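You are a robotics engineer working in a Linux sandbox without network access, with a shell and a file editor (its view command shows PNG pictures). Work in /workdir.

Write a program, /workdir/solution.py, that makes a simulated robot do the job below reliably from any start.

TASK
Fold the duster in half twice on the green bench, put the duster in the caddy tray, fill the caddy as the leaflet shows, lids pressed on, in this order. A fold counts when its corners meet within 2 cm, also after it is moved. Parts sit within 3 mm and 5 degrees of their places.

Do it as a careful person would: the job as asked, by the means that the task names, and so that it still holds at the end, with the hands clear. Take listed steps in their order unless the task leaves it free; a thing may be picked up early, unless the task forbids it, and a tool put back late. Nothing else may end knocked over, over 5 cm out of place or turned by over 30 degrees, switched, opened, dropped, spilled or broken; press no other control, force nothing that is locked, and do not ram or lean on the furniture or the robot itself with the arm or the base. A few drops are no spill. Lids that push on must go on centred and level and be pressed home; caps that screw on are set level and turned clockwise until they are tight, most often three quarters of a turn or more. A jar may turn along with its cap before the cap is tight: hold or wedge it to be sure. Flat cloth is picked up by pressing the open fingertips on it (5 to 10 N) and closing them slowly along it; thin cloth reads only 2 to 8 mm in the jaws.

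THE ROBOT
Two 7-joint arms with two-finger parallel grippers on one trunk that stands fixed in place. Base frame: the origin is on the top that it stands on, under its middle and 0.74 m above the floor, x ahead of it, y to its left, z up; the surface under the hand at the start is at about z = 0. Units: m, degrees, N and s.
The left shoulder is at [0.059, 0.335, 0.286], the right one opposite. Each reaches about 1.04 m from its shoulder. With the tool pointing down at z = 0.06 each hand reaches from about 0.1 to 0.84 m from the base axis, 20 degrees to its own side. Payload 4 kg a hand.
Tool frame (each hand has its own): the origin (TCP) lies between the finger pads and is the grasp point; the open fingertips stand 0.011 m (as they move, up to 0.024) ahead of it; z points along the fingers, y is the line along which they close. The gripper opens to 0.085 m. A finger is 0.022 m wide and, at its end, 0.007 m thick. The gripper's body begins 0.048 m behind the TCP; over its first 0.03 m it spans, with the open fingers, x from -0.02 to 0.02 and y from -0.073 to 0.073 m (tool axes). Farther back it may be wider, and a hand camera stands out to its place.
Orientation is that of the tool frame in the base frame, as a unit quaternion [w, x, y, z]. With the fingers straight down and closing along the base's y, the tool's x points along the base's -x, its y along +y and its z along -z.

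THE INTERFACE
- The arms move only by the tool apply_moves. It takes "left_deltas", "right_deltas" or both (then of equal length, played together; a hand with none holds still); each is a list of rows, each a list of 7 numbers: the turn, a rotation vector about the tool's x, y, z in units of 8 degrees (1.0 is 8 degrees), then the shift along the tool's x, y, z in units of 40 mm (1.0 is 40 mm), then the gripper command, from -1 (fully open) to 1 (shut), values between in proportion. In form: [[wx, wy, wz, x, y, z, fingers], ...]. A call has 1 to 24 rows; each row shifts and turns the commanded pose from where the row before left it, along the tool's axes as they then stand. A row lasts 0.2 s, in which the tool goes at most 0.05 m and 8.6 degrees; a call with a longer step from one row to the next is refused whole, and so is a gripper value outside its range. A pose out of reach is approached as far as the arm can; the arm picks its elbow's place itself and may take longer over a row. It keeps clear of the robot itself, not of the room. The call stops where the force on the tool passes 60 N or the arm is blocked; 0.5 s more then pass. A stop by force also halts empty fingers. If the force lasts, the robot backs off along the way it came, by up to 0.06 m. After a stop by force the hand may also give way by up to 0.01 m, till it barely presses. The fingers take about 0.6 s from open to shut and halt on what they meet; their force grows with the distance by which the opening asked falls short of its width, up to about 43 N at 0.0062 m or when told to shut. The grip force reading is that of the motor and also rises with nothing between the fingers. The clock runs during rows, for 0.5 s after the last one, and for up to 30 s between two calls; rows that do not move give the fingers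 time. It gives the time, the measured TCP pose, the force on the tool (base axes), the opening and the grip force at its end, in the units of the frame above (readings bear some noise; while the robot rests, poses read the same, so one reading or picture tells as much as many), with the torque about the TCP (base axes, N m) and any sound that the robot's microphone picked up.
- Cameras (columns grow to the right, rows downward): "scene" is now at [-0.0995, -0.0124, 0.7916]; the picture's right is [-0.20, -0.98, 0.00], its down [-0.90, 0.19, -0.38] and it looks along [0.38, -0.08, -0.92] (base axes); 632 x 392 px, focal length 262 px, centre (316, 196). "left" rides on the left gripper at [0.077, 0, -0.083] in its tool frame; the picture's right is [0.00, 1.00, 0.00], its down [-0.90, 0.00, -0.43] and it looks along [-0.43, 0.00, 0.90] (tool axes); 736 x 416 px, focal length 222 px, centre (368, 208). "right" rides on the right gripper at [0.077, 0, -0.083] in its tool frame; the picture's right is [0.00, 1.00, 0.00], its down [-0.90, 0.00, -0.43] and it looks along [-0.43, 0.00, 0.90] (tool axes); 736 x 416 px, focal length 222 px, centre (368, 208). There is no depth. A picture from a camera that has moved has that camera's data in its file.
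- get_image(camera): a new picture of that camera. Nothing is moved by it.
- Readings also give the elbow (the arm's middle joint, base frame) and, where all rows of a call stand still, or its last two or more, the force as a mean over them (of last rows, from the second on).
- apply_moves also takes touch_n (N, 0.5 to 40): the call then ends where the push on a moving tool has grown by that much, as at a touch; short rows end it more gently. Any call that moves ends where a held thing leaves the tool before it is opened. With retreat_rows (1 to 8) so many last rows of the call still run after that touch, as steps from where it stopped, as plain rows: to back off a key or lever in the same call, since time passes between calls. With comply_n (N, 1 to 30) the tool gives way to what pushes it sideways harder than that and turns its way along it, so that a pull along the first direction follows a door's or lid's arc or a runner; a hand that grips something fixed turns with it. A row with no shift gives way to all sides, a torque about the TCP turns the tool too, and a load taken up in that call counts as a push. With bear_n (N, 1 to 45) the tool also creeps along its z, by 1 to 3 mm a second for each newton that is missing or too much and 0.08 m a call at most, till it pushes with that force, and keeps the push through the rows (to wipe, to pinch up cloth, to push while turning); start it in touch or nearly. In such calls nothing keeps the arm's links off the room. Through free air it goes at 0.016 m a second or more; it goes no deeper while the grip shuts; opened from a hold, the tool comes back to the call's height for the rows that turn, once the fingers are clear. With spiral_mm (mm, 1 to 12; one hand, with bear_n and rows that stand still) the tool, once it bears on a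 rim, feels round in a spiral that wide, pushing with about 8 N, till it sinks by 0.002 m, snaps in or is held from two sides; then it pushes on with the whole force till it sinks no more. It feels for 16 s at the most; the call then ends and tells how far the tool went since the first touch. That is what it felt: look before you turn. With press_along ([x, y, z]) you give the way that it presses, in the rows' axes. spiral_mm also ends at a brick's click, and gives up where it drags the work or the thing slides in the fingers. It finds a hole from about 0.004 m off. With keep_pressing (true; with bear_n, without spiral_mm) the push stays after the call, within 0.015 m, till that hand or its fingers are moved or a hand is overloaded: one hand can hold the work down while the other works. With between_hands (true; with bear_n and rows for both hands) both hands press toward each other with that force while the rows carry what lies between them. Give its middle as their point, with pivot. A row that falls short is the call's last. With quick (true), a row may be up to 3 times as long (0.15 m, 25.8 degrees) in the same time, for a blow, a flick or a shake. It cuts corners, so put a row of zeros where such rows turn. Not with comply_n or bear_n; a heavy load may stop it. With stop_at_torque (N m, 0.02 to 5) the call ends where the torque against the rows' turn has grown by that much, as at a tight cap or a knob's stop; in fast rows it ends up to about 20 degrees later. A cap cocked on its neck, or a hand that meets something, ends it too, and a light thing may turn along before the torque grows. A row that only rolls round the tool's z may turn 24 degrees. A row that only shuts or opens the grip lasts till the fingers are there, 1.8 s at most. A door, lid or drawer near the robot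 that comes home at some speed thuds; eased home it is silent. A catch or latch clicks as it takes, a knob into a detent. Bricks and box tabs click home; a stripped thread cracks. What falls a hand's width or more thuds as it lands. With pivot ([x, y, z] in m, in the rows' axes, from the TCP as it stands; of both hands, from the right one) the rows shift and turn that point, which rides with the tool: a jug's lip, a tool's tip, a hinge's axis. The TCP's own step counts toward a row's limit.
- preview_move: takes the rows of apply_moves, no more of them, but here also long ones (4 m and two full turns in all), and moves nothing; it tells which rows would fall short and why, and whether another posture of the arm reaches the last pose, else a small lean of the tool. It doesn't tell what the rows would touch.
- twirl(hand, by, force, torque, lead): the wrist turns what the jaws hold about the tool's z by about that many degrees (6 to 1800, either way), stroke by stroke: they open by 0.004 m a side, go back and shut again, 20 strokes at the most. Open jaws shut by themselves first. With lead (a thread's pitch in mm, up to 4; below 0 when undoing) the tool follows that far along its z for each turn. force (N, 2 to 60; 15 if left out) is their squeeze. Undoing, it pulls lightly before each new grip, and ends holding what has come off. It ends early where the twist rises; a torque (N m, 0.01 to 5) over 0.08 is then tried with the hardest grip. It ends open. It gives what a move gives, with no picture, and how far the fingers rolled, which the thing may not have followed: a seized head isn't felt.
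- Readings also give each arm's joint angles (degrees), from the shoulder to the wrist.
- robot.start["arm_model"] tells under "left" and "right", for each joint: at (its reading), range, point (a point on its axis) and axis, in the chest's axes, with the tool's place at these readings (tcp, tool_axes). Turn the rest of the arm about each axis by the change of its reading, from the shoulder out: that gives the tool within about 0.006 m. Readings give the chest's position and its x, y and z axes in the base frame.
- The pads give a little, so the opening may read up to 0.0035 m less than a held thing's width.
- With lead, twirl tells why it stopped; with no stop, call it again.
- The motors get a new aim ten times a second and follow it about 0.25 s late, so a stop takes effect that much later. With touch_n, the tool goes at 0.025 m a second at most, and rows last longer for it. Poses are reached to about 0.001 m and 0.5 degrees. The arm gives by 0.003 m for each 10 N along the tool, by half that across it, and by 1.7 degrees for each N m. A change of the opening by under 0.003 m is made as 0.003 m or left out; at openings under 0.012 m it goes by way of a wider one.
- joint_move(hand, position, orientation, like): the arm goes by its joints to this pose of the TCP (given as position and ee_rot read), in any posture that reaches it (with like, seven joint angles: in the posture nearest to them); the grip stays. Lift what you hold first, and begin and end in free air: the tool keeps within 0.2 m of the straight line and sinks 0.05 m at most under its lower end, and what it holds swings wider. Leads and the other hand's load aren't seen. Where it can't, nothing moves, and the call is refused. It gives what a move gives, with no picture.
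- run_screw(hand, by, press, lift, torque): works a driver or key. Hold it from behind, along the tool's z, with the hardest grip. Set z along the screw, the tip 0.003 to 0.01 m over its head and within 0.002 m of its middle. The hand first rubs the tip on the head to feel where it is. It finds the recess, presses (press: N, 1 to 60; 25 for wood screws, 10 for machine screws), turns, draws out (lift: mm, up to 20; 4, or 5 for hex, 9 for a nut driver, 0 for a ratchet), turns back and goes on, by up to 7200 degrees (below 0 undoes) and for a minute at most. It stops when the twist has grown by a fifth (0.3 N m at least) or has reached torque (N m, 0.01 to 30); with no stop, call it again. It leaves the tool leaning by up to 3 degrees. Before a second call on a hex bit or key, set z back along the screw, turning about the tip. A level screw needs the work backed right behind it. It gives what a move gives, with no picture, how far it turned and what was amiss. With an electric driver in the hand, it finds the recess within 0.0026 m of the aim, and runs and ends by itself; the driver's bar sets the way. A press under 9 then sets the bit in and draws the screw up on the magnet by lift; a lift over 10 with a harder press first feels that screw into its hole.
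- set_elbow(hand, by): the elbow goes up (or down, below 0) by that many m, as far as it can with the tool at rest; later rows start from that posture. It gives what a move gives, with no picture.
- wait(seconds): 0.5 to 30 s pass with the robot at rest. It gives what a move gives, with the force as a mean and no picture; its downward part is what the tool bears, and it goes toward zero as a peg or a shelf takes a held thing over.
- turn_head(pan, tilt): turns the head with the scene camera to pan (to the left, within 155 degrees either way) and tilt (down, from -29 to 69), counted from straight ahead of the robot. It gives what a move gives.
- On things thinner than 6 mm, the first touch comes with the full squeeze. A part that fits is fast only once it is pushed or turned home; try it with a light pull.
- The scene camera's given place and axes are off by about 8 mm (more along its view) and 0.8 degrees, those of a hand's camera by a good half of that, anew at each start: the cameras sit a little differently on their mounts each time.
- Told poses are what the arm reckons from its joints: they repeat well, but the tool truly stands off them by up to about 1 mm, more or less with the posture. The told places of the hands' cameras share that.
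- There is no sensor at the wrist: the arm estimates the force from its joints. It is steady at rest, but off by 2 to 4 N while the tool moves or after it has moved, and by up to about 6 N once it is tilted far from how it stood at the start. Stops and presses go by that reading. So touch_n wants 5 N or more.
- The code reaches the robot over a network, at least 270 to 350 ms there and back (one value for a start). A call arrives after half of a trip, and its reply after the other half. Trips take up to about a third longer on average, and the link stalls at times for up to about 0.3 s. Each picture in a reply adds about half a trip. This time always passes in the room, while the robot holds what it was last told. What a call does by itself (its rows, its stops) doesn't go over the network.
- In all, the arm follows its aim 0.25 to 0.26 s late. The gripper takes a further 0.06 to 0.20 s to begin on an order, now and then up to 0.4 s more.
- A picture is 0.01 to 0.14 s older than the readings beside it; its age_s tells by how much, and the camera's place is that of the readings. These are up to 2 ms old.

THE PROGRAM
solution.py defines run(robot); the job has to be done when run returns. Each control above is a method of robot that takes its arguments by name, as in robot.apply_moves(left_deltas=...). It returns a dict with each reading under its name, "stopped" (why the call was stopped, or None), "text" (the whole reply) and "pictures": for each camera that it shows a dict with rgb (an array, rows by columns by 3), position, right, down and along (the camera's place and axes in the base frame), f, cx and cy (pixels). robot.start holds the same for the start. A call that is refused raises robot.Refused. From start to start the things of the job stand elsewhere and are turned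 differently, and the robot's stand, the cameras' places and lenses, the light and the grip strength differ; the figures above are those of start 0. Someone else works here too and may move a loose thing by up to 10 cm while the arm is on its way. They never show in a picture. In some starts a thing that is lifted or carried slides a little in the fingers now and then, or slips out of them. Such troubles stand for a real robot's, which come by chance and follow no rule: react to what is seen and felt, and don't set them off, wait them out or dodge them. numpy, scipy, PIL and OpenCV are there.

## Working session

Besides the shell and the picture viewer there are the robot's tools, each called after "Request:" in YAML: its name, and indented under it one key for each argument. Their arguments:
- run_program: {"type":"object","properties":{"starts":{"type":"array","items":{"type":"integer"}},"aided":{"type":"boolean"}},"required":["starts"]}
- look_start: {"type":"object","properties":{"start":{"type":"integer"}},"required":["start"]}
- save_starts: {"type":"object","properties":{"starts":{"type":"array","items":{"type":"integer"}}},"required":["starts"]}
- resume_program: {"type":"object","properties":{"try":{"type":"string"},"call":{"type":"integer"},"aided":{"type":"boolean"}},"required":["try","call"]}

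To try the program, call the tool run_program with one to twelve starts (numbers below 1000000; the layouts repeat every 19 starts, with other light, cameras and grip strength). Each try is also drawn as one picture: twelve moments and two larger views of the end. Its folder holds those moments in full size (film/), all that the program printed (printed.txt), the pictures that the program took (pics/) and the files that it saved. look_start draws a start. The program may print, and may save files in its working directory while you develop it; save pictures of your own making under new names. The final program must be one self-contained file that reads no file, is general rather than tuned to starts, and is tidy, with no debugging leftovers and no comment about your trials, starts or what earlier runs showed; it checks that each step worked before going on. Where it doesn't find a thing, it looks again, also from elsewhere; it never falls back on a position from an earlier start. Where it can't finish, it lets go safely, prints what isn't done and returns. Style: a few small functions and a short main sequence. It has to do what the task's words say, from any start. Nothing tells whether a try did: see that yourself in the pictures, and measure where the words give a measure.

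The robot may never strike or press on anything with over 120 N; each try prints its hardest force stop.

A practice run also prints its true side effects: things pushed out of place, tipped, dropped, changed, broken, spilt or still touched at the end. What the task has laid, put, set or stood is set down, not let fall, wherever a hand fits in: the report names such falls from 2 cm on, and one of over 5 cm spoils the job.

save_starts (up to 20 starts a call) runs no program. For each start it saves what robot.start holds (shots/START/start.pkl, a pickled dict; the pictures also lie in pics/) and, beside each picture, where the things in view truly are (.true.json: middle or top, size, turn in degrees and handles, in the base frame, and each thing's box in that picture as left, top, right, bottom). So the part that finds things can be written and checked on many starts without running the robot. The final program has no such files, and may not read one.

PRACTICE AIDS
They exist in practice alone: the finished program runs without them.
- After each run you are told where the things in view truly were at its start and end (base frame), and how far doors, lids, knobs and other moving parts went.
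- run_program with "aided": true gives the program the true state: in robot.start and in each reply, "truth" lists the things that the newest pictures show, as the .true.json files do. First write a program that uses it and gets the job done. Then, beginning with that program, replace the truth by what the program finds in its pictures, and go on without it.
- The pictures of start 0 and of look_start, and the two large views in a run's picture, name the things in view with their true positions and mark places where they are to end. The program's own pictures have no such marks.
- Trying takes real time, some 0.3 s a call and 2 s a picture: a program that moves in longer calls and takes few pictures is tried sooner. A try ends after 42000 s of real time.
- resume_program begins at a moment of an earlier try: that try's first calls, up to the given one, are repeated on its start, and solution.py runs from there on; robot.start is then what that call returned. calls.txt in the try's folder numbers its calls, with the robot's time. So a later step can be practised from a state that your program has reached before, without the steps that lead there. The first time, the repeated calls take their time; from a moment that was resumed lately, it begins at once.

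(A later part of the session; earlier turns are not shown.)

```bash
cd /workdir && python3 - <<'E'
import sys; sys.path.insert(0,'dev')
from ed import sub
sub('20_arm','np.linspace(0.06, 0.088, 7)','np.linspace(0.06, 0.072, 7)',
'''                 (points, (-0.2, -0.045, -1), (0.05, 0.045, 1))] ''','''                 (p, (-1, -1, 0.3), (0.4, -0.56, 2)),                                                            # room for the elbow
                 (points, (-0.2, -0.045, -1), (0.05, 0.045, 1))] ''')
E
cat dev/why.py; python3 dev/t_dry.py 2 9 17 2>&1 | grep -E "start|TROUBLE|END|!!|  t |Error|line" | cut -c1-150 | tail -50
```

```text
def why(rig,hand,frames):
    arm=rig.arms[hand]
    for k,f in enumerate(frames):
        q=arm.postures(f)
        if not len(q): log('  frame',k,'no IK'); continue
        centres,radii=rig.body(hand,q); other=HANDS[hand=='left']
        o,orad=rig.body(other,rig.joints(other)[None])
        room=(rig.room.distance(centres)-radii); 
        D=norm(centres[:,:,None]-o[0][None,None])-radii[None,:,None]-orad[None,None]
        i=np.argmax(np.minimum(rig.clearance(hand,q),arm.slack(q)/300))
        a,b=np.unravel_index(D[i].argmin(),D[i].shape)
        log('  frame',k,f[:3,3],'n',len(q),'clear',rig.clearance(hand,q)[i],'slack',arm.slack(q)[i],'room',room[i].min(),int(room[i].argmin()),'other',D[i].min(),int(a),int(b),centres[i,a],o[0,b],np.degrees(q[i]).round())
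_travel=Rig.travel
def _tr(self,hand,*frames,**k):
    try: return _travel(self,hand,*frames,**k)
    except Trouble:
        why(self,hand,frames); raise
Rig.travel=_tr
def why_trace(rig,h,rows,alone):
    arm=rig.arms[h]; q=arm.postures(rows[0])
    if not len(q): return log('  ',h,'no IK at start')
    alive=np.ones(len(q),bool)
    for k,f in enumerate(rows):
        m,reached=arm.solve(f,q,6); cl=rig.clearance(h,m,alone); sl=arm.slack(m); jump=np.abs(m-q).max(1)
        ok=alive&reached&(cl>-.002)&(sl>0)&(jump<.45)
        if not ok.any():
            i=np.flatnonzero(alive)[np.argmax(np.minimum(cl,sl/300)[alive])]; c,r=rig.body(h,m[i][None]); room=rig.room.distance(c[0])-r
            return log('  ',h,'dies at row',k,'of',len(rows),f[:3,3],'alive',alive.sum(),'reached',reached[i],'clear',cl[i],'room',room.min(),int(room.argmin()),'slack',sl[i],'jump',jump[i],np.degrees(m[i]).round())
        alive,q=ok,m
    log('  ',h,'ok',alive.sum())
_pp=Rig.paired_postures
def _ppw(self,paths):
    r=_pp(self,paths)
    if not r:
        for h,rows in zip(HANDS,rough_rows(*(paths[h] for h in HANDS))): why_trace(self,h,rows,HANDS)
    return r
Rig.paired_postures=_ppw
start 2 [ 0.415 -0.207  0.   ]
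  t 26.88723372633047
  t 236.6498724282265
start 9 [ 0.365 -0.157  0.   ]
  t 38.81309393995966
[    3] TROUBLE the left arm has no clear way to [0.48 0.22 0.25]
[    5] TROUBLE the arms cannot work together there
[    6] TROUBLE the arms cannot work together there
[    8] TROUBLE the arms cannot work together there
[    9] TROUBLE the arms cannot work together there
[   10] TROUBLE the arms cannot work together there
[   12] TROUBLE the arms cannot work together there
END the duster is not folded and in the tray
  t 174.140635255999
start 17 [ 0.365 -0.157  0.   ]
  t 38.585270589646825
[    3] TROUBLE the left arm has no clear way to [0.48 0.22 0.25]
  t 256.90704999835253
```

```bash
cd /workdir && sed -i "s#ns=load_src('/workdir/dev/cloth_notes.py');#ns=load_src('/workdir/dev/cloth_notes.py','/workdir/dev/why.py');#" dev/t_dry.py && python3 dev/t_dry.py 9 2>&1 | cut -c1-250 | head -24
```

```text
start 9 [ 0.365 -0.157  0.   ]
  t 38.81309393995966
[    1] VIEW 17 t 48.0406 layers None [386,526] [92,162] 20 fill 1.0 hem 7 
[    1]   agree 0.99
[    1]   pinched 21 [(0.002, 0)]
   pull 18 s, cpu 0.1
[    3]   frame 0 [0.475, 0.223, 0.25] n 45 clear 0.0512 slack 34.3561 room 0.0512 12 other 0.1839 31 46 [0.4731, 0.1691, 0.3253] [0.3587, -0.0283, 0.29] [76.0, 23.0, 74.0, 108.0, -19.0, 53.0, -16.0]
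[    3] TROUBLE the left arm has no clear way to [0.48 0.22 0.25]
[    3] VIEW 33 t 78.0406 layers None [490,430] [242,182] 8 fill 1.0 hem 7 
[    3]   agree 0.99
[    3]   pinched 41 [(0.002, 6), (0.002, 7)]
   spread 34 s, cpu 0.6
[    4] VIEW 51 t 121.5406 layers 1 [460,475] [290,290] 5 fill 0.99 hem 6 
[    5] TROUBLE the arms cannot work together there
[    5] VIEW 58 t 130.8406 layers 1 [460,475] [290,290] 5 fill 1.0 hem 6 
[    6] TROUBLE the arms cannot work together there
[    6] VIEW 65 t 140.1406 layers 1 [460,475] [290,290] 5 fill 1.0 hem 6 
[    7] TROUBLE the arms cannot work together there
[    7] VIEW 72 t 149.4406 layers 1 [460,475] [290,290] 5 fill 1.0 hem 6 
[    9] TROUBLE the arms cannot work together there
[    9] VIEW 79 t 158.7406 layers 1 [460,475] [290,290] 5 fill 1.0 hem 6 
[   10] TROUBLE the arms cannot work together there
[   10] VIEW 86 t 167.8406 layers 1 [460,475] [290,290] 5 fill 0.99 hem 6 
[   11] TROUBLE the arms cannot work together there
```

```bash
cd /workdir && cat >> dev/why.py <<'E'
def here_why(rig):
    for h in HANDS:
        q=rig.joints(h)[None]; c,r=rig.body(h,q); room=rig.room.distance(c[0])-r
        log('  HERE',h,np.degrees(q[0]).round(),'clear',rig.clearance(h,q)[0],'room',room.min(),int(room.argmin()),c[0,room.argmin()],'own',rig.own_gaps(c,r)[0],'slack',rig.arms[h].slack(q)[0])
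_why=why
def why(rig,*a): here_why(rig); _why(rig,*a)
_sr=Rig.swing_route
def _srw(self,hand,q,goals):
    r=_sr(self,hand,q,goals)
    if not r and len(goals): log('  no swing',hand,np.degrees(goals[0]).round(),self.clearance(hand,np.linspace(q,goals[0],12)).round(3)); here_why(self)
    return r
Rig.swing_route=_srw
E
python3 dev/t_dry.py 9 2>&1 | cut -c1-250 | sed -n '7,11p;22,30p'
```

```text
[    1]   no swing left [19.0, 12.0, -3.0, 106.0, 13.0, 51.0, -49.0] [0.012, 0.012, 0.015, 0.016, 0.013, 0.014, 0.017, 0.018, 0.026, 0.028, 0.036, 0.045]
[    1]   HERE left [11.0, 46.0, -4.0, 73.0, 4.0, 62.0, -80.0] clear 0.0156 room 0.0156 6 [0.3548, 0.2765, 0.5812] own 0.3096 slack 50.0
[    1]   HERE right [86.0, 18.0, 59.0, 115.0, -19.0, 57.0, 42.0] clear 0.0792 room 0.0792 6 [0.0778, -0.1937, 0.6837] own 0.2281 slack 27.0
[    2]   no swing left [19.0, 12.0, -3.0, 106.0, 13.0, 51.0, -49.0] [0.012, 0.012, 0.015, 0.016, 0.013, 0.014, 0.017, 0.018, 0.026, 0.028, 0.036, 0.045]
[    2]   HERE left [11.0, 46.0, -4.0, 73.0, 4.0, 62.0, -80.0] clear 0.0156 room 0.0156 6 [0.3548, 0.2765, 0.5812] own 0.3096 slack 50.0
[    3]   pinched 41 [(0.002, 6), (0.002, 7)]
   spread 34 s, cpu 0.6
[    4] VIEW 51 t 121.5406 layers 1 [460,475] [290,290] 5 fill 0.99 hem 6 
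[    5]   no swing left [2.0, 49.0, -22.0, 79.0, 20.0, 56.0, -33.0] [0.066, 0.057, 0.05, 0.043, 0.036, 0.034, 0.026, 0.025, 0.017, 0.009, 0.012, 0.02]
[    5]   HERE left [17.0, 6.0, -1.0, 114.0, 12.0, 49.0, -45.0] clear 0.0658 room 0.0658 12 [0.3171, 0.2463, 0.5747] own 0.2474 slack 28.2
[    5]   HERE right [75.0, 15.0, 44.0, 115.0, -13.0, 55.0, 35.0] clear 0.1112 room 0.1112 6 [0.0956, -0.2225, 0.6912] own 0.2303 slack 27.3
[    5] TROUBLE the arms cannot work together there
[    5] VIEW 58 t 130.8406 layers 1 [460,475] [290,290] 5 fill 1.0 hem 6 
[    6]   no swing left [2.0, 49.0, -22.0, 79.0, 20.0, 56.0, -33.0] [0.067, 0.055, 0.047, 0.038, 0.033, 0.03, 0.024, 0.025, 0.019, 0.009, 0.012, 0.02]
```

```bash
cd /workdir && python3 - <<'E'
import sys; sys.path.insert(0,'dev')
from ed import sub
sub('30_rig','''        merit = np.minimum(slack, 20) + 40 * arm.forward(q)[1][:, 3, 2] - 3 * np.abs(q - self.joints(hand)).max(axis=1)
''','''        elbows = arm.forward(trace.reshape(-1, 7))[1][:, 3].reshape(len(q), -1, 3)
        merit = (np.minimum(slack, 20) + 40 * elbows[:, 0, 2] + 400 * self.room.distance(elbows).min(axis=1).clip(max=0.125)
                 - 3 * np.abs(q - self.joints(hand)).max(axis=1))
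''','''        def clear(a, b):''','''        def clear(a, b, margin):''','np.minimum(0.025, min(gaps)','np.minimum(margin, min(gaps)',
'''            if clear(q, goal):
                return [goal]
        for attempt in range(400):
            goal = goals[attempt % min(4, len(goals))]
''','''            if clear(q, goal, 0.025):
                return [goal]
        for margin, attempt in itertools.product((0.025, 0.008), range(0, 400, 2)):
            goal = goals[attempt // 2 % min(4, len(goals))]
''','all(clear(a, b) for a, b','all(clear(a, b, margin) for a, b')
E
python3 dev/t_dry.py 0 1 2 3 5 7 9 10 11 17 2>&1 | grep -E "start|TROUBLE|END|!!|  t |Error|line|no swing" | cut -c1-150 | tr '\n' ' '; python3 dev/t_plan.py 0 6 2>&1 | tail -22 | cut -c1-120
```

```text
start 0 [ 0.415 -0.107  0.   ]   t 26.83871229012341   t 229.51592648705446 start 1 [ 0.365 -0.157  0.   ]   t 27.39581389660082   t 234.71610591945716 start 2 [ 0.415 -0.207  0.   ]   t 26.88723372633047   t 237.79114512871823 start 3 [ 0.365 -0.157  0.   ]   t 26.722298421743385   t 236.79081884357635 start 5 [ 0.415 -0.207  0.   ]   t 31.320526797113803   t 235.24179892871084 start 7 [ 0.415 -0.107  0.   ]   t 26.931150882957404   t 228.07719933129968 start 9 [ 0.365 -0.157  0.   ]   t 37.61831643734983   t 250.70377489409307 start 10 [ 0.415 -0.107  0.   ]   t 24.299999999999958   t 224.7827794190761 start 11 [ 0.365 -0.157  0.   ]   t 28.494012349316076   t 233.34919213186575 start 17 [ 0.365 -0.157  0.   ]   t 37.414441915330755   t 251.20736938920717 0 total 220 brown tin 1s 25>0 p3>22 t5; black lid 2s 24>0 p6>30 t4; oil 3s 90>90 p45>45 t12; oil 1s 90>0 p33>60 t5; oil 
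6 total 140 black lid 2s 23>0 p22>45 t9; black lid 2s 0>0 p0>0 t17; oil 1s 90>0 p30>60 t12; brush 0s 87>0 p27>60 t3
```

```bash
cd /workdir && dev/build.sh dev/cloth_notes.py dev/exp8.py
```

```text
(no output)
```

Request:
run_program:
  starts: [0,1,2,3,5,7,9,10]
  aided: true

```text
start 0: the program ran to its end; ended at 369 s after 165 calls; force stops 0; side effects: none; picture: runs/016_start0/film.png
truly, at the start (base frame, m): duster middle [0.365, 0.42, 0.017], its own corners [[0.29, 0.347, 0.012], [0.268, 0.432, 0.014], [0.429, 0.43, 0.001], [0.409, 0.327, 0.001]], 25% lying open; green bench top [0.375, -0.085, 0.0], turned 90.0 degrees; caddy tray top [0.415, -0.028, 0.018], turned 90.0 degrees; small oil bottle middle [0.147, -0.386, 0.015], turned -90.0 degrees; small cleaner bottle middle [0.269, -0.431, 0.015], turned 180.0 degrees; small cream bottle middle [0.278, -0.203, 0.053], turned 119.0 degrees; polish tin middle [0.195, 0.052, 0.022], turned -177.0 degrees; polish tin middle [0.272, -0.048, 0.026], turned 83.0 degrees; shine brush middle [0.187, -0.301, 0.023], turned 127.0 degrees; polish knob middle [0.357, -0.447, 0.014], turned -37.0 degrees; polish lid middle [0.466, -0.357, 0.017], turned 21.0 degrees; polish lid middle [0.201, -0.122, 0.016], turned -10.0 degrees; care caddy middle [0.415, -0.107, 0.026], turned -90.0 degrees; caddy board middle [0.365, -0.155, 0.006], turned -90.0 degrees; caddy leaflet middle [0.664, -0.065, 0.133], turned -93.0 degrees
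truly, at the end (base frame, m): duster middle [0.416, -0.023, 0.029], its own corners [[0.498, 0.04, 0.019], [0.468, 0.042, 0.048], [0.453, 0.04, 0.019], [0.468, 0.036, 0.023]], 25% lying open; green bench top [0.375, -0.085, 0.0], turned 90.0 degrees; caddy tray top [0.415, -0.028, 0.018], turned 90.0 degrees; small oil bottle middle [0.147, -0.386, 0.015], turned -90.0 degrees; small cleaner bottle middle [0.269, -0.431, 0.015], turned 180.0 degrees; small cream bottle middle [0.278, -0.203, 0.053], turned 119.0 degrees; polish tin middle [0.195, 0.052, 0.022], turned -177.0 degrees; polish tin middle [0.272, -0.048, 0.026], turned 83.0 degrees; shine brush middle [0.187, -0.301, 0.023], turned 127.0 degrees; polish knob middle [0.357, -0.447, 0.014], turned -37.0 degrees; polish lid middle [0.466, -0.357, 0.017], turned 21.0 degrees; polish lid middle [0.201, -0.122, 0.016], turned -10.0 degrees; care caddy middle [0.415, -0.107, 0.026], turned -90.0 degrees; caddy board middle [0.365, -0.155, 0.006], turned -90.0 degrees; caddy leaflet middle [0.664, -0.065, 0.133], turned -93.0 degrees
truly, parts that move: brown mailer right inner wall turns from 90 (shut) to 0 (open) degrees: 0 at the start, 0 to 0 on the way, 0 at the end; brown mailer right wall top turns from 90 (shut) to 0 (open) degrees: 0 at the start, 0 to 0 on the way, 0 at the end; brown mailer right outer wall turns from 90 (shut) to 0 (open) degrees: -0 at the start, -0 to -0 on the way, -0 at the end

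start 1: the program ran to its end; ended at 283 s after 151 calls; force stops 0; side effects: none; picture: runs/016_start1/film.png
truly, at the start (base frame, m): duster middle [0.391, 0.361, 0.022], its own corners [[0.322, 0.299, 0.005], [0.308, 0.387, 0.001], [0.439, 0.337, 0.025], [0.438, 0.268, 0.001]], 20% lying open; green bench top [0.325, -0.135, 0.0], turned 90.0 degrees; caddy tray top [0.365, -0.078, 0.018], turned 90.0 degrees; small oil bottle middle [0.414, -0.489, 0.015], turned 2.0 degrees; small cleaner bottle middle [0.264, -0.383, 0.053], turned -104.0 degrees; small cream bottle middle [0.31, -0.395, 0.053], turned -90.0 degrees; polish tin middle [0.184, 0.043, 0.021], turned -31.0 degrees; polish tin middle [0.175, -0.051, 0.026], turned -46.0 degrees; shine brush middle [0.185, -0.407, 0.028], turned -102.0 degrees; polish knob middle [0.26, -0.432, 0.035], turned 76.0 degrees; polish lid middle [0.192, -0.315, 0.017], turned -172.0 degrees; polish lid middle [0.178, -0.169, 0.017], turned -65.0 degrees; caddy leaflet middle [0.593, -0.259, 0.133], turned -90.0 degrees; care caddy middle [0.365, -0.157, 0.026], turned -90.0 degrees; caddy board middle [0.315, -0.205, 0.006], turned -90.0 degrees
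truly, at the end (base frame, m): duster middle [0.582, 0.204, 0.015], its own corners [[0.593, 0.106, 0.007], [0.536, 0.188, 0.042], [0.658, 0.191, 0.002], [0.659, 0.176, 0.011]], 28% lying open; green bench top [0.325, -0.135, 0.0], turned 90.0 degrees; caddy tray top [0.365, -0.078, 0.018], turned 90.0 degrees; small oil bottle middle [0.414, -0.489, 0.015], turned 2.0 degrees; small cleaner bottle middle [0.264, -0.383, 0.053], turned -104.0 degrees; small cream bottle middle [0.31, -0.395, 0.053], turned -90.0 degrees; polish tin middle [0.184, 0.043, 0.021], turned -31.0 degrees; polish tin middle [0.175, -0.051, 0.026], turned -46.0 degrees; shine brush middle [0.185, -0.407, 0.028], turned -102.0 degrees; polish knob middle [0.26, -0.432, 0.035], turned 76.0 degrees; polish lid middle [0.192, -0.315, 0.017], turned -172.0 degrees; polish lid middle [0.178, -0.169, 0.017], turned -65.0 degrees; care caddy middle [0.365, -0.157, 0.026], turned -90.0 degrees; caddy board middle [0.315, -0.205, 0.006], turned -90.0 degrees; caddy leaflet middle [0.593, -0.259, 0.133], turned -90.0 degrees; leather coin purse middle [0.355, 0.546, 0.008], turned -4.0 degrees
the duster is not folded and in the tray

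start 2: the program ran to its end; ended at 336 s after 157 calls; force stops 0; side effects: none; picture: runs/016_start2/film.png
truly, at the start (base frame, m): duster middle [0.385, 0.302, 0.017], its own corners [[0.294, 0.245, 0.001], [0.292, 0.323, 0.018], [0.478, 0.327, 0.001], [0.452, 0.223, 0.001]], 25% lying open; green bench top [0.375, -0.185, 0.0], turned 90.0 degrees; caddy tray top [0.415, -0.128, 0.018], turned 90.0 degrees; small oil bottle middle [0.335, -0.545, 0.015], turned -1.0 degrees; small cleaner bottle middle [0.305, -0.423, 0.053], turned 77.0 degrees; small cream bottle middle [0.383, -0.432, 0.053], turned -52.0 degrees; polish tin middle [0.213, -0.021, 0.026], turned -177.0 degrees; polish tin middle [0.192, -0.111, 0.021], turned 115.0 degrees; shine brush middle [0.234, -0.507, 0.023], turned 149.0 degrees; polish knob middle [0.413, -0.547, 0.014], turned -157.0 degrees; polish lid middle [0.26, -0.311, 0.017], turned -22.0 degrees; polish lid middle [0.225, -0.192, 0.017], turned -95.0 degrees; care caddy middle [0.415, -0.207, 0.026], turned -90.0 degrees; caddy board middle [0.365, -0.255, 0.006], turned -90.0 degrees; caddy leaflet middle [0.648, -0.245, 0.133], turned -89.0 degrees
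truly, at the end (base frame, m): duster middle [0.443, -0.056, 0.031], its own corners [[0.554, 0.012, 0.001], [0.362, -0.156, 0.019], [0.511, 0.0, 0.034], [0.467, 0.068, 0.005]], 35% lying open; green bench top [0.375, -0.185, 0.0], turned 90.0 degrees; caddy tray top [0.415, -0.128, 0.018], turned 90.0 degrees; small oil bottle middle [0.335, -0.545, 0.015], turned -1.0 degrees; small cleaner bottle middle [0.305, -0.423, 0.053], turned 77.0 degrees; small cream bottle middle [0.383, -0.432, 0.053], turned -52.0 degrees; polish tin middle [0.213, -0.021, 0.026], turned -177.0 degrees; polish tin middle [0.192, -0.111, 0.021], turned 115.0 degrees; shine brush middle [0.234, -0.507, 0.023], turned 149.0 degrees; polish knob middle [0.413, -0.547, 0.014], turned -157.0 degrees; polish lid middle [0.26, -0.311, 0.017], turned -22.0 degrees; polish lid middle [0.225, -0.192, 0.017], turned -95.0 degrees; care caddy middle [0.415, -0.207, 0.026], turned -90.0 degrees; caddy board middle [0.365, -0.255, 0.006], turned -90.0 degrees; caddy leaflet middle [0.648, -0.245, 0.133], turned -89.0 degrees
truly, parts that move: brown mailer right inner wall turns from 90 (shut) to 0 (open) degrees: 0 at the start, 0 to 0 on the way, 0 at the end; brown mailer right wall top turns from 90 (shut) to 0 (open) degrees: 0 at the start, 0 to 0 on the way, 0 at the end; brown mailer right front ear turns from 90 (shut) to 0 (open) degrees: -0 at the start, -0 to -0 on the way, -0 at the end; brown mailer right outer wall turns from 90 (shut) to 0 (open) degrees: -0 at the start, -0 to -0 on the way, -0 at the end; brown mailer right lid wing turns from 90 (shut) to 0 (open) degrees: 0 at the start, 0 to 0 on the way, 0 at the end

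start 3: the program ran to its end; ended at 341 s after 158 calls; force stops 0; side effects: none; picture: runs/016_start3/film.png
truly, at the start (base frame, m): duster middle [0.337, 0.361, 0.019], its own corners [[0.265, 0.293, 0.001], [0.25, 0.381, 0.011], [0.421, 0.375, 0.001], [0.403, 0.288, 0.001]], 23% lying open; green bench top [0.325, -0.135, 0.0], turned 90.0 degrees; caddy tray top [0.365, -0.078, 0.018], turned 90.0 degrees; small oil bottle middle [0.47, -0.489, 0.015], turned 2.0 degrees; small cleaner bottle middle [0.212, -0.481, 0.015], turned 0.0 degrees; small cream bottle middle [0.443, -0.368, 0.053], turned 72.0 degrees; polish tin middle [0.2, -0.01, 0.026], turned -90.0 degrees; polish tin middle [0.171, -0.096, 0.026], turned 12.0 degrees; shine brush middle [0.178, -0.351, 0.028], turned -77.0 degrees; polish knob middle [0.381, -0.396, 0.035], turned -117.0 degrees; polish lid middle [0.2, -0.267, 0.017], turned 90.0 degrees; polish lid middle [0.166, -0.17, 0.017], turned 173.0 degrees; care caddy middle [0.365, -0.157, 0.026], turned -90.0 degrees; caddy board middle [0.315, -0.205, 0.006], turned -90.0 degrees; caddy leaflet middle [0.616, -0.127, 0.133], turned -89.0 degrees
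truly, at the end (base frame, m): duster middle [0.344, -0.074, 0.028], its own corners [[0.416, -0.006, 0.031], [0.401, -0.013, 0.039], [0.393, -0.004, 0.019], [0.393, -0.001, 0.021]], 24% lying open; green bench top [0.325, -0.135, 0.0], turned 90.0 degrees; caddy tray top [0.365, -0.078, 0.018], turned 90.0 degrees; small oil bottle middle [0.47, -0.489, 0.015], turned 2.0 degrees; small cleaner bottle middle [0.212, -0.481, 0.015], turned 0.0 degrees; small cream bottle middle [0.443, -0.368, 0.053], turned 72.0 degrees; polish tin middle [0.2, -0.01, 0.026], turned -90.0 degrees; polish tin middle [0.171, -0.096, 0.026], turned 12.0 degrees; shine brush middle [0.178, -0.351, 0.028], turned -77.0 degrees; polish knob middle [0.381, -0.396, 0.035], turned -117.0 degrees; polish lid middle [0.2, -0.267, 0.017], turned 90.0 degrees; polish lid middle [0.166, -0.17, 0.017], turned 173.0 degrees; care caddy middle [0.365, -0.157, 0.026], turned -90.0 degrees; caddy board middle [0.315, -0.205, 0.006], turned -90.0 degrees; caddy leaflet middle [0.616, -0.127, 0.133], turned -89.0 degrees
truly, parts that move: brown mailer right inner wall turns from 90 (shut) to 0 (open) degrees: 0 at the start, 0 to 0 on the way, 0 at the end; brown mailer right wall top turns from 90 (shut) to 0 (open) degrees: 0 at the start, 0 to 0 on the way, 0 at the end; brown mailer right outer wall turns from 90 (shut) to 0 (open) degrees: -0 at the start, -0 to -0 on the way, -0 at the end; brown mailer right back ear turns from 90 (shut) to 0 (open) degrees: 0 at the start, 0 to 0 on the way, 0 at the end; brown mailer right front ear turns from 90 (shut) to 0 (open) degrees: -0 at the start, -0 to -0 on the way, -0 at the end

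start 5: the program ran to its end; ended at 375 s after 169 calls; force stops 0; side effects: none; picture: runs/016_start5/film.png
truly, at the start (base frame, m): duster middle [0.403, 0.285, 0.016], its own corners [[0.307, 0.26, 0.001], [0.335, 0.347, 0.01], [0.473, 0.258, 0.001], [0.415, 0.185, 0.001]], 25% lying open; green bench top [0.375, -0.185, 0.0], turned 90.0 degrees; caddy tray top [0.415, -0.128, 0.018], turned 90.0 degrees; small oil bottle middle [0.269, -0.388, 0.053], turned 101.0 degrees; small cleaner bottle middle [0.571, -0.509, 0.015], turned -112.0 degrees; small cream bottle middle [0.47, -0.549, 0.015], turned -179.0 degrees; polish tin middle [0.208, -0.05, 0.026], turned -23.0 degrees; polish tin middle [0.192, -0.128, 0.021], turned -96.0 degrees; shine brush middle [0.194, -0.45, 0.025], turned 162.0 degrees; polish knob middle [0.315, -0.553, 0.014], turned -170.0 degrees; polish lid middle [0.228, -0.31, 0.017], turned 36.0 degrees; polish lid middle [0.25, -0.231, 0.017], turned 90.0 degrees; caddy leaflet middle [0.666, -0.244, 0.133], turned -91.0 degrees; care caddy middle [0.415, -0.207, 0.026], turned -90.0 degrees; caddy board middle [0.365, -0.255, 0.006], turned -90.0 degrees
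truly, at the end (base frame, m): duster middle [0.571, 0.169, 0.01], its own corners [[0.573, 0.117, 0.03], [0.612, 0.343, 0.009], [0.643, 0.128, 0.001], [0.473, 0.059, 0.019]], 37% lying open; green bench top [0.375, -0.185, 0.0], turned 90.0 degrees; caddy tray top [0.415, -0.128, 0.018], turned 90.0 degrees; small oil bottle middle [0.269, -0.388, 0.053], turned 101.0 degrees; small cleaner bottle middle [0.571, -0.509, 0.015], turned -112.0 degrees; small cream bottle middle [0.47, -0.549, 0.015], turned -179.0 degrees; polish tin middle [0.208, -0.05, 0.026], turned -23.0 degrees; polish tin middle [0.192, -0.128, 0.021], turned -96.0 degrees; shine brush middle [0.194, -0.45, 0.025], turned 162.0 degrees; polish knob middle [0.315, -0.553, 0.014], turned -170.0 degrees; polish lid middle [0.228, -0.31, 0.017], turned 36.0 degrees; polish lid middle [0.25, -0.231, 0.017], turned 90.0 degrees; care caddy middle [0.415, -0.207, 0.026], turned -90.0 degrees; caddy board middle [0.365, -0.255, 0.006], turned -90.0 degrees; caddy leaflet middle [0.666, -0.244, 0.133], turned -91.0 degrees; leather coin purse middle [0.405, 0.496, 0.008], turned -4.0 degrees
truly, parts that move: brown mailer right inner wall turns from 90 (shut) to 0 (open) degrees: 0 at the start, 0 to 0 on the way, 0 at the end; brown mailer right wall top turns from 90 (shut) to 0 (open) degrees: 0 at the start, 0 to 0 on the way, 0 at the end
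the duster is not folded and in the tray

start 7: the program ran to its end; ended at 395 s after 183 calls; force stops 0; side effects: none; picture: runs/016_start7/film.png
truly, at the start (base frame, m): duster middle [0.412, 0.358, 0.016], its own corners [[0.336, 0.304, 0.001], [0.322, 0.392, 0.011], [0.485, 0.348, 0.001], [0.445, 0.264, 0.001]], 25% lying open; green bench top [0.375, -0.085, 0.0], turned 90.0 degrees; caddy tray top [0.415, -0.028, 0.018], turned 90.0 degrees; small oil bottle middle [0.386, -0.407, 0.041], turned -50.0 degrees; small cleaner bottle middle [0.522, -0.345, 0.053], turned -94.0 degrees; small cream bottle middle [0.328, -0.431, 0.015], turned 0.0 degrees; polish tin middle [0.231, 0.093, 0.021], turned -31.0 degrees; polish tin middle [0.213, -0.015, 0.026], turned -40.0 degrees; shine brush middle [0.209, -0.311, 0.028], turned 47.0 degrees; polish knob middle [0.218, -0.386, 0.035], turned -31.0 degrees; polish lid middle [0.25, -0.217, 0.017], turned 90.0 degrees; polish lid middle [0.25, -0.131, 0.017], turned 90.0 degrees; care caddy middle [0.415, -0.107, 0.026], turned -90.0 degrees; caddy board middle [0.365, -0.155, 0.006], turned -90.0 degrees; caddy leaflet middle [0.648, -0.082, 0.133], turned -92.0 degrees
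truly, at the end (base frame, m): duster middle [0.561, 0.261, 0.012], its own corners [[0.435, 0.256, 0.004], [0.424, 0.246, 0.021], [0.662, 0.176, 0.001], [0.679, 0.255, 0.034]], 27% lying open; green bench top [0.375, -0.085, 0.0], turned 90.0 degrees; caddy tray top [0.415, -0.028, 0.018], turned 90.0 degrees; small oil bottle middle [0.386, -0.407, 0.041], turned -50.0 degrees; small cleaner bottle middle [0.522, -0.345, 0.053], turned -94.0 degrees; small cream bottle middle [0.328, -0.431, 0.015], turned 0.0 degrees; polish tin middle [0.231, 0.093, 0.021], turned -31.0 degrees; polish tin middle [0.213, -0.015, 0.026], turned -40.0 degrees; shine brush middle [0.209, -0.311, 0.028], turned 47.0 degrees; polish knob middle [0.218, -0.386, 0.035], turned -31.0 degrees; polish lid middle [0.25, -0.217, 0.017], turned 90.0 degrees; polish lid middle [0.25, -0.131, 0.017], turned 90.0 degrees; care caddy middle [0.415, -0.107, 0.026], turned -90.0 degrees; caddy board middle [0.365, -0.155, 0.006], turned -90.0 degrees; caddy leaflet middle [0.648, -0.082, 0.133], turned -92.0 degrees; leather coin purse middle [0.405, 0.596, 0.008], turned -4.0 degrees
truly, parts that move: brown mailer right inner wall turns from 90 (shut) to 0 (open) degrees: 0 at the start, 0 to 0 on the way, 0 at the end; brown mailer right lid wing turns from 90 (shut) to 0 (open) degrees: 0 at the start, 0 to 0 on the way, 0 at the end; brown mailer right front ear turns from 90 (shut) to 0 (open) degrees: -0 at the start, -0 to -0 on the way, -0 at the end
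the duster is not folded and in the tray

start 9: the program ran to its end; ended at 342 s after 154 calls; force stops 0; side effects: none; picture: runs/016_start9/film.png
truly, at the start (base frame, m): duster middle [0.386, 0.369, 0.02], its own corners [[0.314, 0.285, 0.023], [0.292, 0.362, 0.003], [0.452, 0.376, 0.001], [0.446, 0.29, 0.001]], 22% lying open; green bench top [0.325, -0.135, 0.0], turned 90.0 degrees; caddy tray top [0.365, -0.078, 0.018], turned 90.0 degrees; small oil bottle middle [0.375, -0.395, 0.053], turned -90.0 degrees; small cleaner bottle middle [0.304, -0.398, 0.053], turned 67.0 degrees; small cream bottle middle [0.253, -0.502, 0.015], turned 0.0 degrees; polish tin middle [0.163, 0.011, 0.026], turned -155.0 degrees; polish tin middle [0.192, -0.105, 0.026], turned 150.0 degrees; shine brush middle [0.139, -0.432, 0.024], turned -153.0 degrees; polish knob middle [0.451, -0.387, 0.035], turned 124.0 degrees; polish lid middle [0.2, -0.267, 0.017], turned 90.0 degrees; polish lid middle [0.2, -0.181, 0.017], turned 90.0 degrees; care caddy middle [0.365, -0.157, 0.026], turned -90.0 degrees; caddy board middle [0.315, -0.205, 0.006], turned -90.0 degrees; caddy leaflet middle [0.613, -0.191, 0.133], turned -88.0 degrees
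truly, at the end (base frame, m): duster middle [0.415, -0.001, 0.033], its own corners [[0.515, 0.036, 0.001], [0.328, -0.152, 0.037], [0.504, 0.013, 0.017], [0.507, 0.032, 0.007]], 28% lying open; green bench top [0.325, -0.135, 0.0], turned 90.0 degrees; caddy tray top [0.365, -0.078, 0.018], turned 90.0 degrees; small oil bottle middle [0.375, -0.395, 0.053], turned -90.0 degrees; small cleaner bottle middle [0.304, -0.398, 0.053], turned 67.0 degrees; small cream bottle middle [0.253, -0.502, 0.015], turned 0.0 degrees; polish tin middle [0.163, 0.011, 0.026], turned -155.0 degrees; polish tin middle [0.192, -0.105, 0.026], turned 150.0 degrees; shine brush middle [0.139, -0.432, 0.024], turned -153.0 degrees; polish knob middle [0.451, -0.387, 0.035], turned 124.0 degrees; polish lid middle [0.2, -0.267, 0.017], turned 90.0 degrees; polish lid middle [0.2, -0.181, 0.017], turned 90.0 degrees; care caddy middle [0.365, -0.157, 0.026], turned -90.0 degrees; caddy board middle [0.315, -0.205, 0.006], turned -90.0 degrees; caddy leaflet middle [0.613, -0.191, 0.133], turned -88.0 degrees
truly, parts that move: brown mailer right inner wall turns from 90 (shut) to 0 (open) degrees: 0 at the start, 0 to 0 on the way, 0 at the end; brown mailer right wall top turns from 90 (shut) to 0 (open) degrees: 0 at the start, 0 to 0 on the way, 0 at the end; brown mailer right outer wall turns from 90 (shut) to 0 (open) degrees: -0 at the start, -0 to -0 on the way, -0 at the end; brown mailer right front ear turns from 90 (shut) to 0 (open) degrees: -0 at the start, -0 to -0 on the way, -0 at the end; brown mailer right back ear turns from 90 (shut) to 0 (open) degrees: 0 at the start, 0 to 0 on the way, 0 at the end

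start 10: the program ran to its end; ended at 308 s after 147 calls; force stops 0; side effects: none; picture: runs/016_start10/film.png
truly, at the start (base frame, m): duster middle [0.441, 0.405, 0.019], its own corners [[0.345, 0.358, 0.005], [0.352, 0.431, 0.021], [0.513, 0.407, 0.001], [0.47, 0.313, 0.001]], 22% lying open; green bench top [0.375, -0.085, 0.0], turned 90.0 degrees; caddy tray top [0.415, -0.028, 0.018], turned 90.0 degrees; small oil bottle middle [0.475, -0.448, 0.015], turned -1.0 degrees; small cleaner bottle middle [0.471, -0.32, 0.053], turned -169.0 degrees; small cream bottle middle [0.401, -0.351, 0.053], turned 106.0 degrees; polish tin middle [0.228, 0.046, 0.026], turned 33.0 degrees; polish tin middle [0.195, -0.053, 0.022], turned -79.0 degrees; shine brush middle [0.222, -0.296, 0.028], turned 14.0 degrees; polish knob middle [0.265, -0.365, 0.035], turned 45.0 degrees; polish lid middle [0.199, -0.215, 0.015], turned -52.0 degrees; polish lid middle [0.208, -0.129, 0.017], turned -83.0 degrees; caddy leaflet middle [0.66, -0.137, 0.133], turned -85.0 degrees; care caddy middle [0.415, -0.107, 0.026], turned -90.0 degrees; caddy board middle [0.365, -0.155, 0.006], turned -90.0 degrees; leather coin purse middle [0.405, 0.596, 0.008], turned -4.0 degrees
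truly, at the end (base frame, m): duster middle [0.413, -0.024, 0.03], its own corners [[0.472, 0.036, 0.019], [0.467, 0.034, 0.041], [0.439, 0.041, 0.019], [0.456, 0.041, 0.019]], 23% lying open; green bench top [0.375, -0.085, 0.0], turned 90.0 degrees; caddy tray top [0.415, -0.028, 0.018], turned 90.0 degrees; small oil bottle middle [0.475, -0.448, 0.015], turned -1.0 degrees; small cleaner bottle middle [0.471, -0.32, 0.053], turned -169.0 degrees; small cream bottle middle [0.401, -0.351, 0.053], turned 106.0 degrees; polish tin middle [0.228, 0.046, 0.026], turned 33.0 degrees; polish tin middle [0.195, -0.053, 0.022], turned -79.0 degrees; shine brush middle [0.222, -0.296, 0.028], turned 14.0 degrees; polish knob middle [0.265, -0.365, 0.035], turned 45.0 degrees; polish lid middle [0.199, -0.215, 0.015], turned -52.0 degrees; polish lid middle [0.208, -0.129, 0.017], turned -83.0 degrees; care caddy middle [0.415, -0.107, 0.026], turned -90.0 degrees; caddy board middle [0.365, -0.155, 0.006], turned -90.0 degrees; caddy leaflet middle [0.66, -0.137, 0.133], turned -85.0 degrees
truly, parts that move: brown mailer right inner wall turns from 90 (shut) to 0 (open) degrees: 0 at the start, 0 to 0 on the way, 0 at the end; brown mailer right wall top turns from 90 (shut) to 0 (open) degrees: 0 at the start, 0 to 0 on the way, 0 at the end; brown mailer right outer wall turns from 90 (shut) to 0 (open) degrees: -0 at the start, -0 to -0 on the way, -0 at the end
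```

```bash
cd /workdir && ls && ls src dev runs | head -120 && cat dev/build.sh dev/lg.sh dev/exp8.py dev/cloth_notes.py
```

```text
__pycache__
calls.pkl
dev
pics
runs
shots
solution.py
src
start0
v
dev:
base0.py
build.sh
cloth_notes.py
crops.py
devlib.py
ed.py
exp1.py
exp2.py
exp3.py
exp4.py
exp5.py
exp6.py
exp7.py
exp8.py
exp_base.py
g.py
kin0.py
lg.sh
mont.py
off.py
rec.py
t_any.py
t_cal.py
t_close.py
t_col.py
t_dry.py
t_exp2.py
t_exp3.py
t_exp5.py
t_layout.py
t_parts.py
t_plan.py
t_rims.py
t_shape.py
t_top.py
t_track.py
truth_tab.py
why.py

runs:
002_start0
003_start0
004_start0
005_start0
005_start1
005_start16
005_start5
006_start0
007_start2
008_start0
008_start1
008_start5
009_start0
009_start1
009_start5
010_start0
010_start1
010_start5
010_start9
011_start5
012_start0
012_start1
012_start2
012_start3
012_start5
012_start9
013_start0
013_start1
013_start10
013_start13
013_start15
013_start16
013_start3
013_start5
013_start6
013_start8
014_start0
014_start6
015_start20
015_start21
015_start23
015_start26
015_start27
015_start28
015_start30
015_start31
015_start33
015_start34
015_start36
015_start37
016_start0
016_start1
016_start10
016_start2
016_start3
016_start5
016_start7
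016_start9

src:
10_geom.py
20_arm.py
30_rig.py
40_see.py
45_shape.py
50_caddy.py
55_parts.py
60_plan.py
70_fill.py
80_cloth_see.py
85_cloth.py
#!/bin/bash
cd /workdir; cat $(ls src/*.py | grep -v 99_) dev/devlib.py "$@" > solution.py; python3 -m py_compile solution.py
#!/bin/bash
# lg.sh run start : compact log
sed -E 's/^\[ *[0-9]+\] //; s/np.float64//g; s/; the commanded pose is now the measured one//; s/, /,/g' runs/$1_start$2/log.txt | cut -c1-${3:-120}
VAR={0:{},1:dict(sweep=(.005,.010)),2:dict(press=8),3:dict(rise=(.15,.10),pinch=.045,inset=.014,short=(.033,.033)),
     5:dict(rise=(.15,.10),sweep=(.005,.010),press=15),9:dict(side=(.025,.025,.032,.013)),
     7:dict(pinch=.035,inset=.010,short=(.025,.025),stow=(.05,.015)),10:dict(rise=(.15,.10),side=(.03,.03,.035,.013),sweep=(.006,.012))}
def run(robot):
    rig=Rig(Spy(robot)); P.update(VAR.get(which(rig),{})); log(which(rig),VAR.get(which(rig)))
    try: do_duster(rig,prepare(rig))
    except Trouble as e: log('END',e); print(e)
STARTS={0: [0.4246, 0.1769, 0.2967], 1: [0.4418, 0.1262, 0.2593], 2: [0.4563, 0.056, 0.2677], 3: [0.4394, 0.1358, 0.2863], 4: [0.4511, 0.089, 0.2742], 5: [0.4522, 0.0832, 0.3067], 6: [0.3758, 0.0249, 0.2672], 7: [0.4154, 0.1979, 0.2984], 8: [0.3738, 0.0318, 0.3255], 9: [0.4453, 0.1134, 0.2506], 10: [0.5443, 0.2646, 0.2614], 11: [0.4461, 0.1124, 0.2299], 12: [0.5435, 0.009, 0.3041], 13: [0.4335, 0.1531, 0.2801], 14: [0.5361, 0.0898, 0.2304], 15: [0.3685, 0.0771, 0.3325], 16: [0.4225, 0.181, 0.3017], 17: [0.4461, 0.1124, 0.2301], 18: [0.5351, 0.0937, 0.2929]}
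def which(rig): return min(STARTS,key=lambda s:norm(np.subtract(STARTS[s],rig.robot.start['left_position'])))
def mm(a): return str(np.round(np.array(a)*1000).astype(int).tolist()).replace(', ',',')
def tc(rig):
    t=true_things(rig,'duster') if rig.robot.truth else None
    return (np.array(t[0]['own_corners']),t[0]) if t else (None,None)
def cnote(rig,tag,hands,axes=None,*pts,tips=None,cam='left'):
    if not rig.robot.truth: return
    if not pts: rig.robot.get_image(camera=cam)
    C,t=tc(rig)
    if C is None: return
    T=tips_of(rig,list(hands)) if tips is None else tips*[1,1,0]
    if axes is not None: rig.axes=axes
    else: axes=(X,Y)
    B=np.array([*axes,Z])
    if pts: log('   ',tag,rig.robot.n,'est-true',*[mm(((p-C[np.argmin(norm(C-p)+(C[:,2]>.016))])@B.T)[:2]) for p in pts],'at',mm([(p@B.T)[:2] for p in pts]))
    else: log('   ',tag,rig.robot.n,*[h[0]+':'+' '.join(f'{i}{mm((C[i]-p)@B.T)}' for i in range(4) if norm(C[i]-p)<(.07 if len(T)>1 else .4)) for h,p in zip(hands,T)])
def vnote(rig,view,layers,corners):
    C,t=tc(rig); s=''
    if C is not None:
        D=norm(C[:,None]-C); s=f"open {t['lies_open']} top {t['top_z']} "
        if layers==2: s+='GAP '+mm([np.sort(D[i])[1] for i in (1,2)])+' z'+mm(C[:,2])
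        elif layers==4 or D.max()<.08: s+='GAP '+mm(D.max())+' '+mm(C-C[2]*[1,1,0])
        else: s+=str([(int(np.argmin(norm(C-c.point))),int(norm(C-c.point).min()*1000)) for c in corners])
    log('VIEW',rig.robot.n,'t',rig.robot.t,'layers',layers,mm(view.middle[:2]-[0,rig.room.board[1,3]]),mm(view.box[1]),round(bearing(view.box[0])),'fill',round(view.area/view.box[1].prod(),2),'hem',mm(view.hem_depth()),s)
def truth_of(rig,part,m):
    T=rig.robot.truth or []; T=T['things'] if isinstance(T,dict) else T
    T=[t for t in T if t['name'].split()[-1]==part.name.split()[-1] and t['name'].split()[0] in('small','polish','shine') and ('bottle' not in part.name or part.name in t['name'])]
    return min(T,key=lambda t:norm(m-t['centre'])) if T else None
def note(rig,tag,part,frame,q,ref):
    m=part.middle(frame); T=truth_of(rig,part,m)
    log(' ',tag,rig.robot.n,'q',round(q,2),'d',((m-part.middle(ref))*1000).round(1),'ang',round(angle_between(frame[:3,2],ref[:3,2]),1),*(['true-est',((T['centre']-m)*1000).round(1),'tilt',T['tilt']] if T else []))
def prepare(rig):
    rig.folded=False
    rig.room=Room(*[search_station([look(rig,'scene')],(.42,-.13,0),.25,.012)]*2)
    rig.glide({h:[pose(level(rig.tool(h)[:3,3],.24),downward())] for h in HANDS})
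    rig.travel('left',pose(rig.room.board[:3,3]+[-.02,.5,.2],downward(0,-15)))
    Pi,T=zip(*[(view(rig,HAND,p),rig.tool(HAND)) for p in SURVEY[HAND]])
    rig.room.caddy=search_station(Pi,rig.room.caddy[:3,3],.04,.004)
    calibrate(rig,HAND,Pi,T,.02); find_leaflet(rig.room,Pi); log('caddy',rig.room.caddy[:3,3],bearing(rig.room.caddy[:3,0]),rig.room.leaflet)
    rig.parts=leaflet_parts(); survey(rig,rig.parts,Pi)
    stand_back(rig,-.3)
    Pi,T=zip(*[(view(rig,'left',p),rig.tool('left')) for p in SURVEY['left']])
    calibrate(rig,'left',Pi,T,.0005); log('caddy',rig.room.caddy[:3,3],bearing(rig.room.caddy[:3,0]))
    middle=np.array([.39,rig.room.board[1,3]+.5,0])
    rig.travel('left',pose(middle+[0,-.06,.25],downward(200,-15)))
    return middle
```

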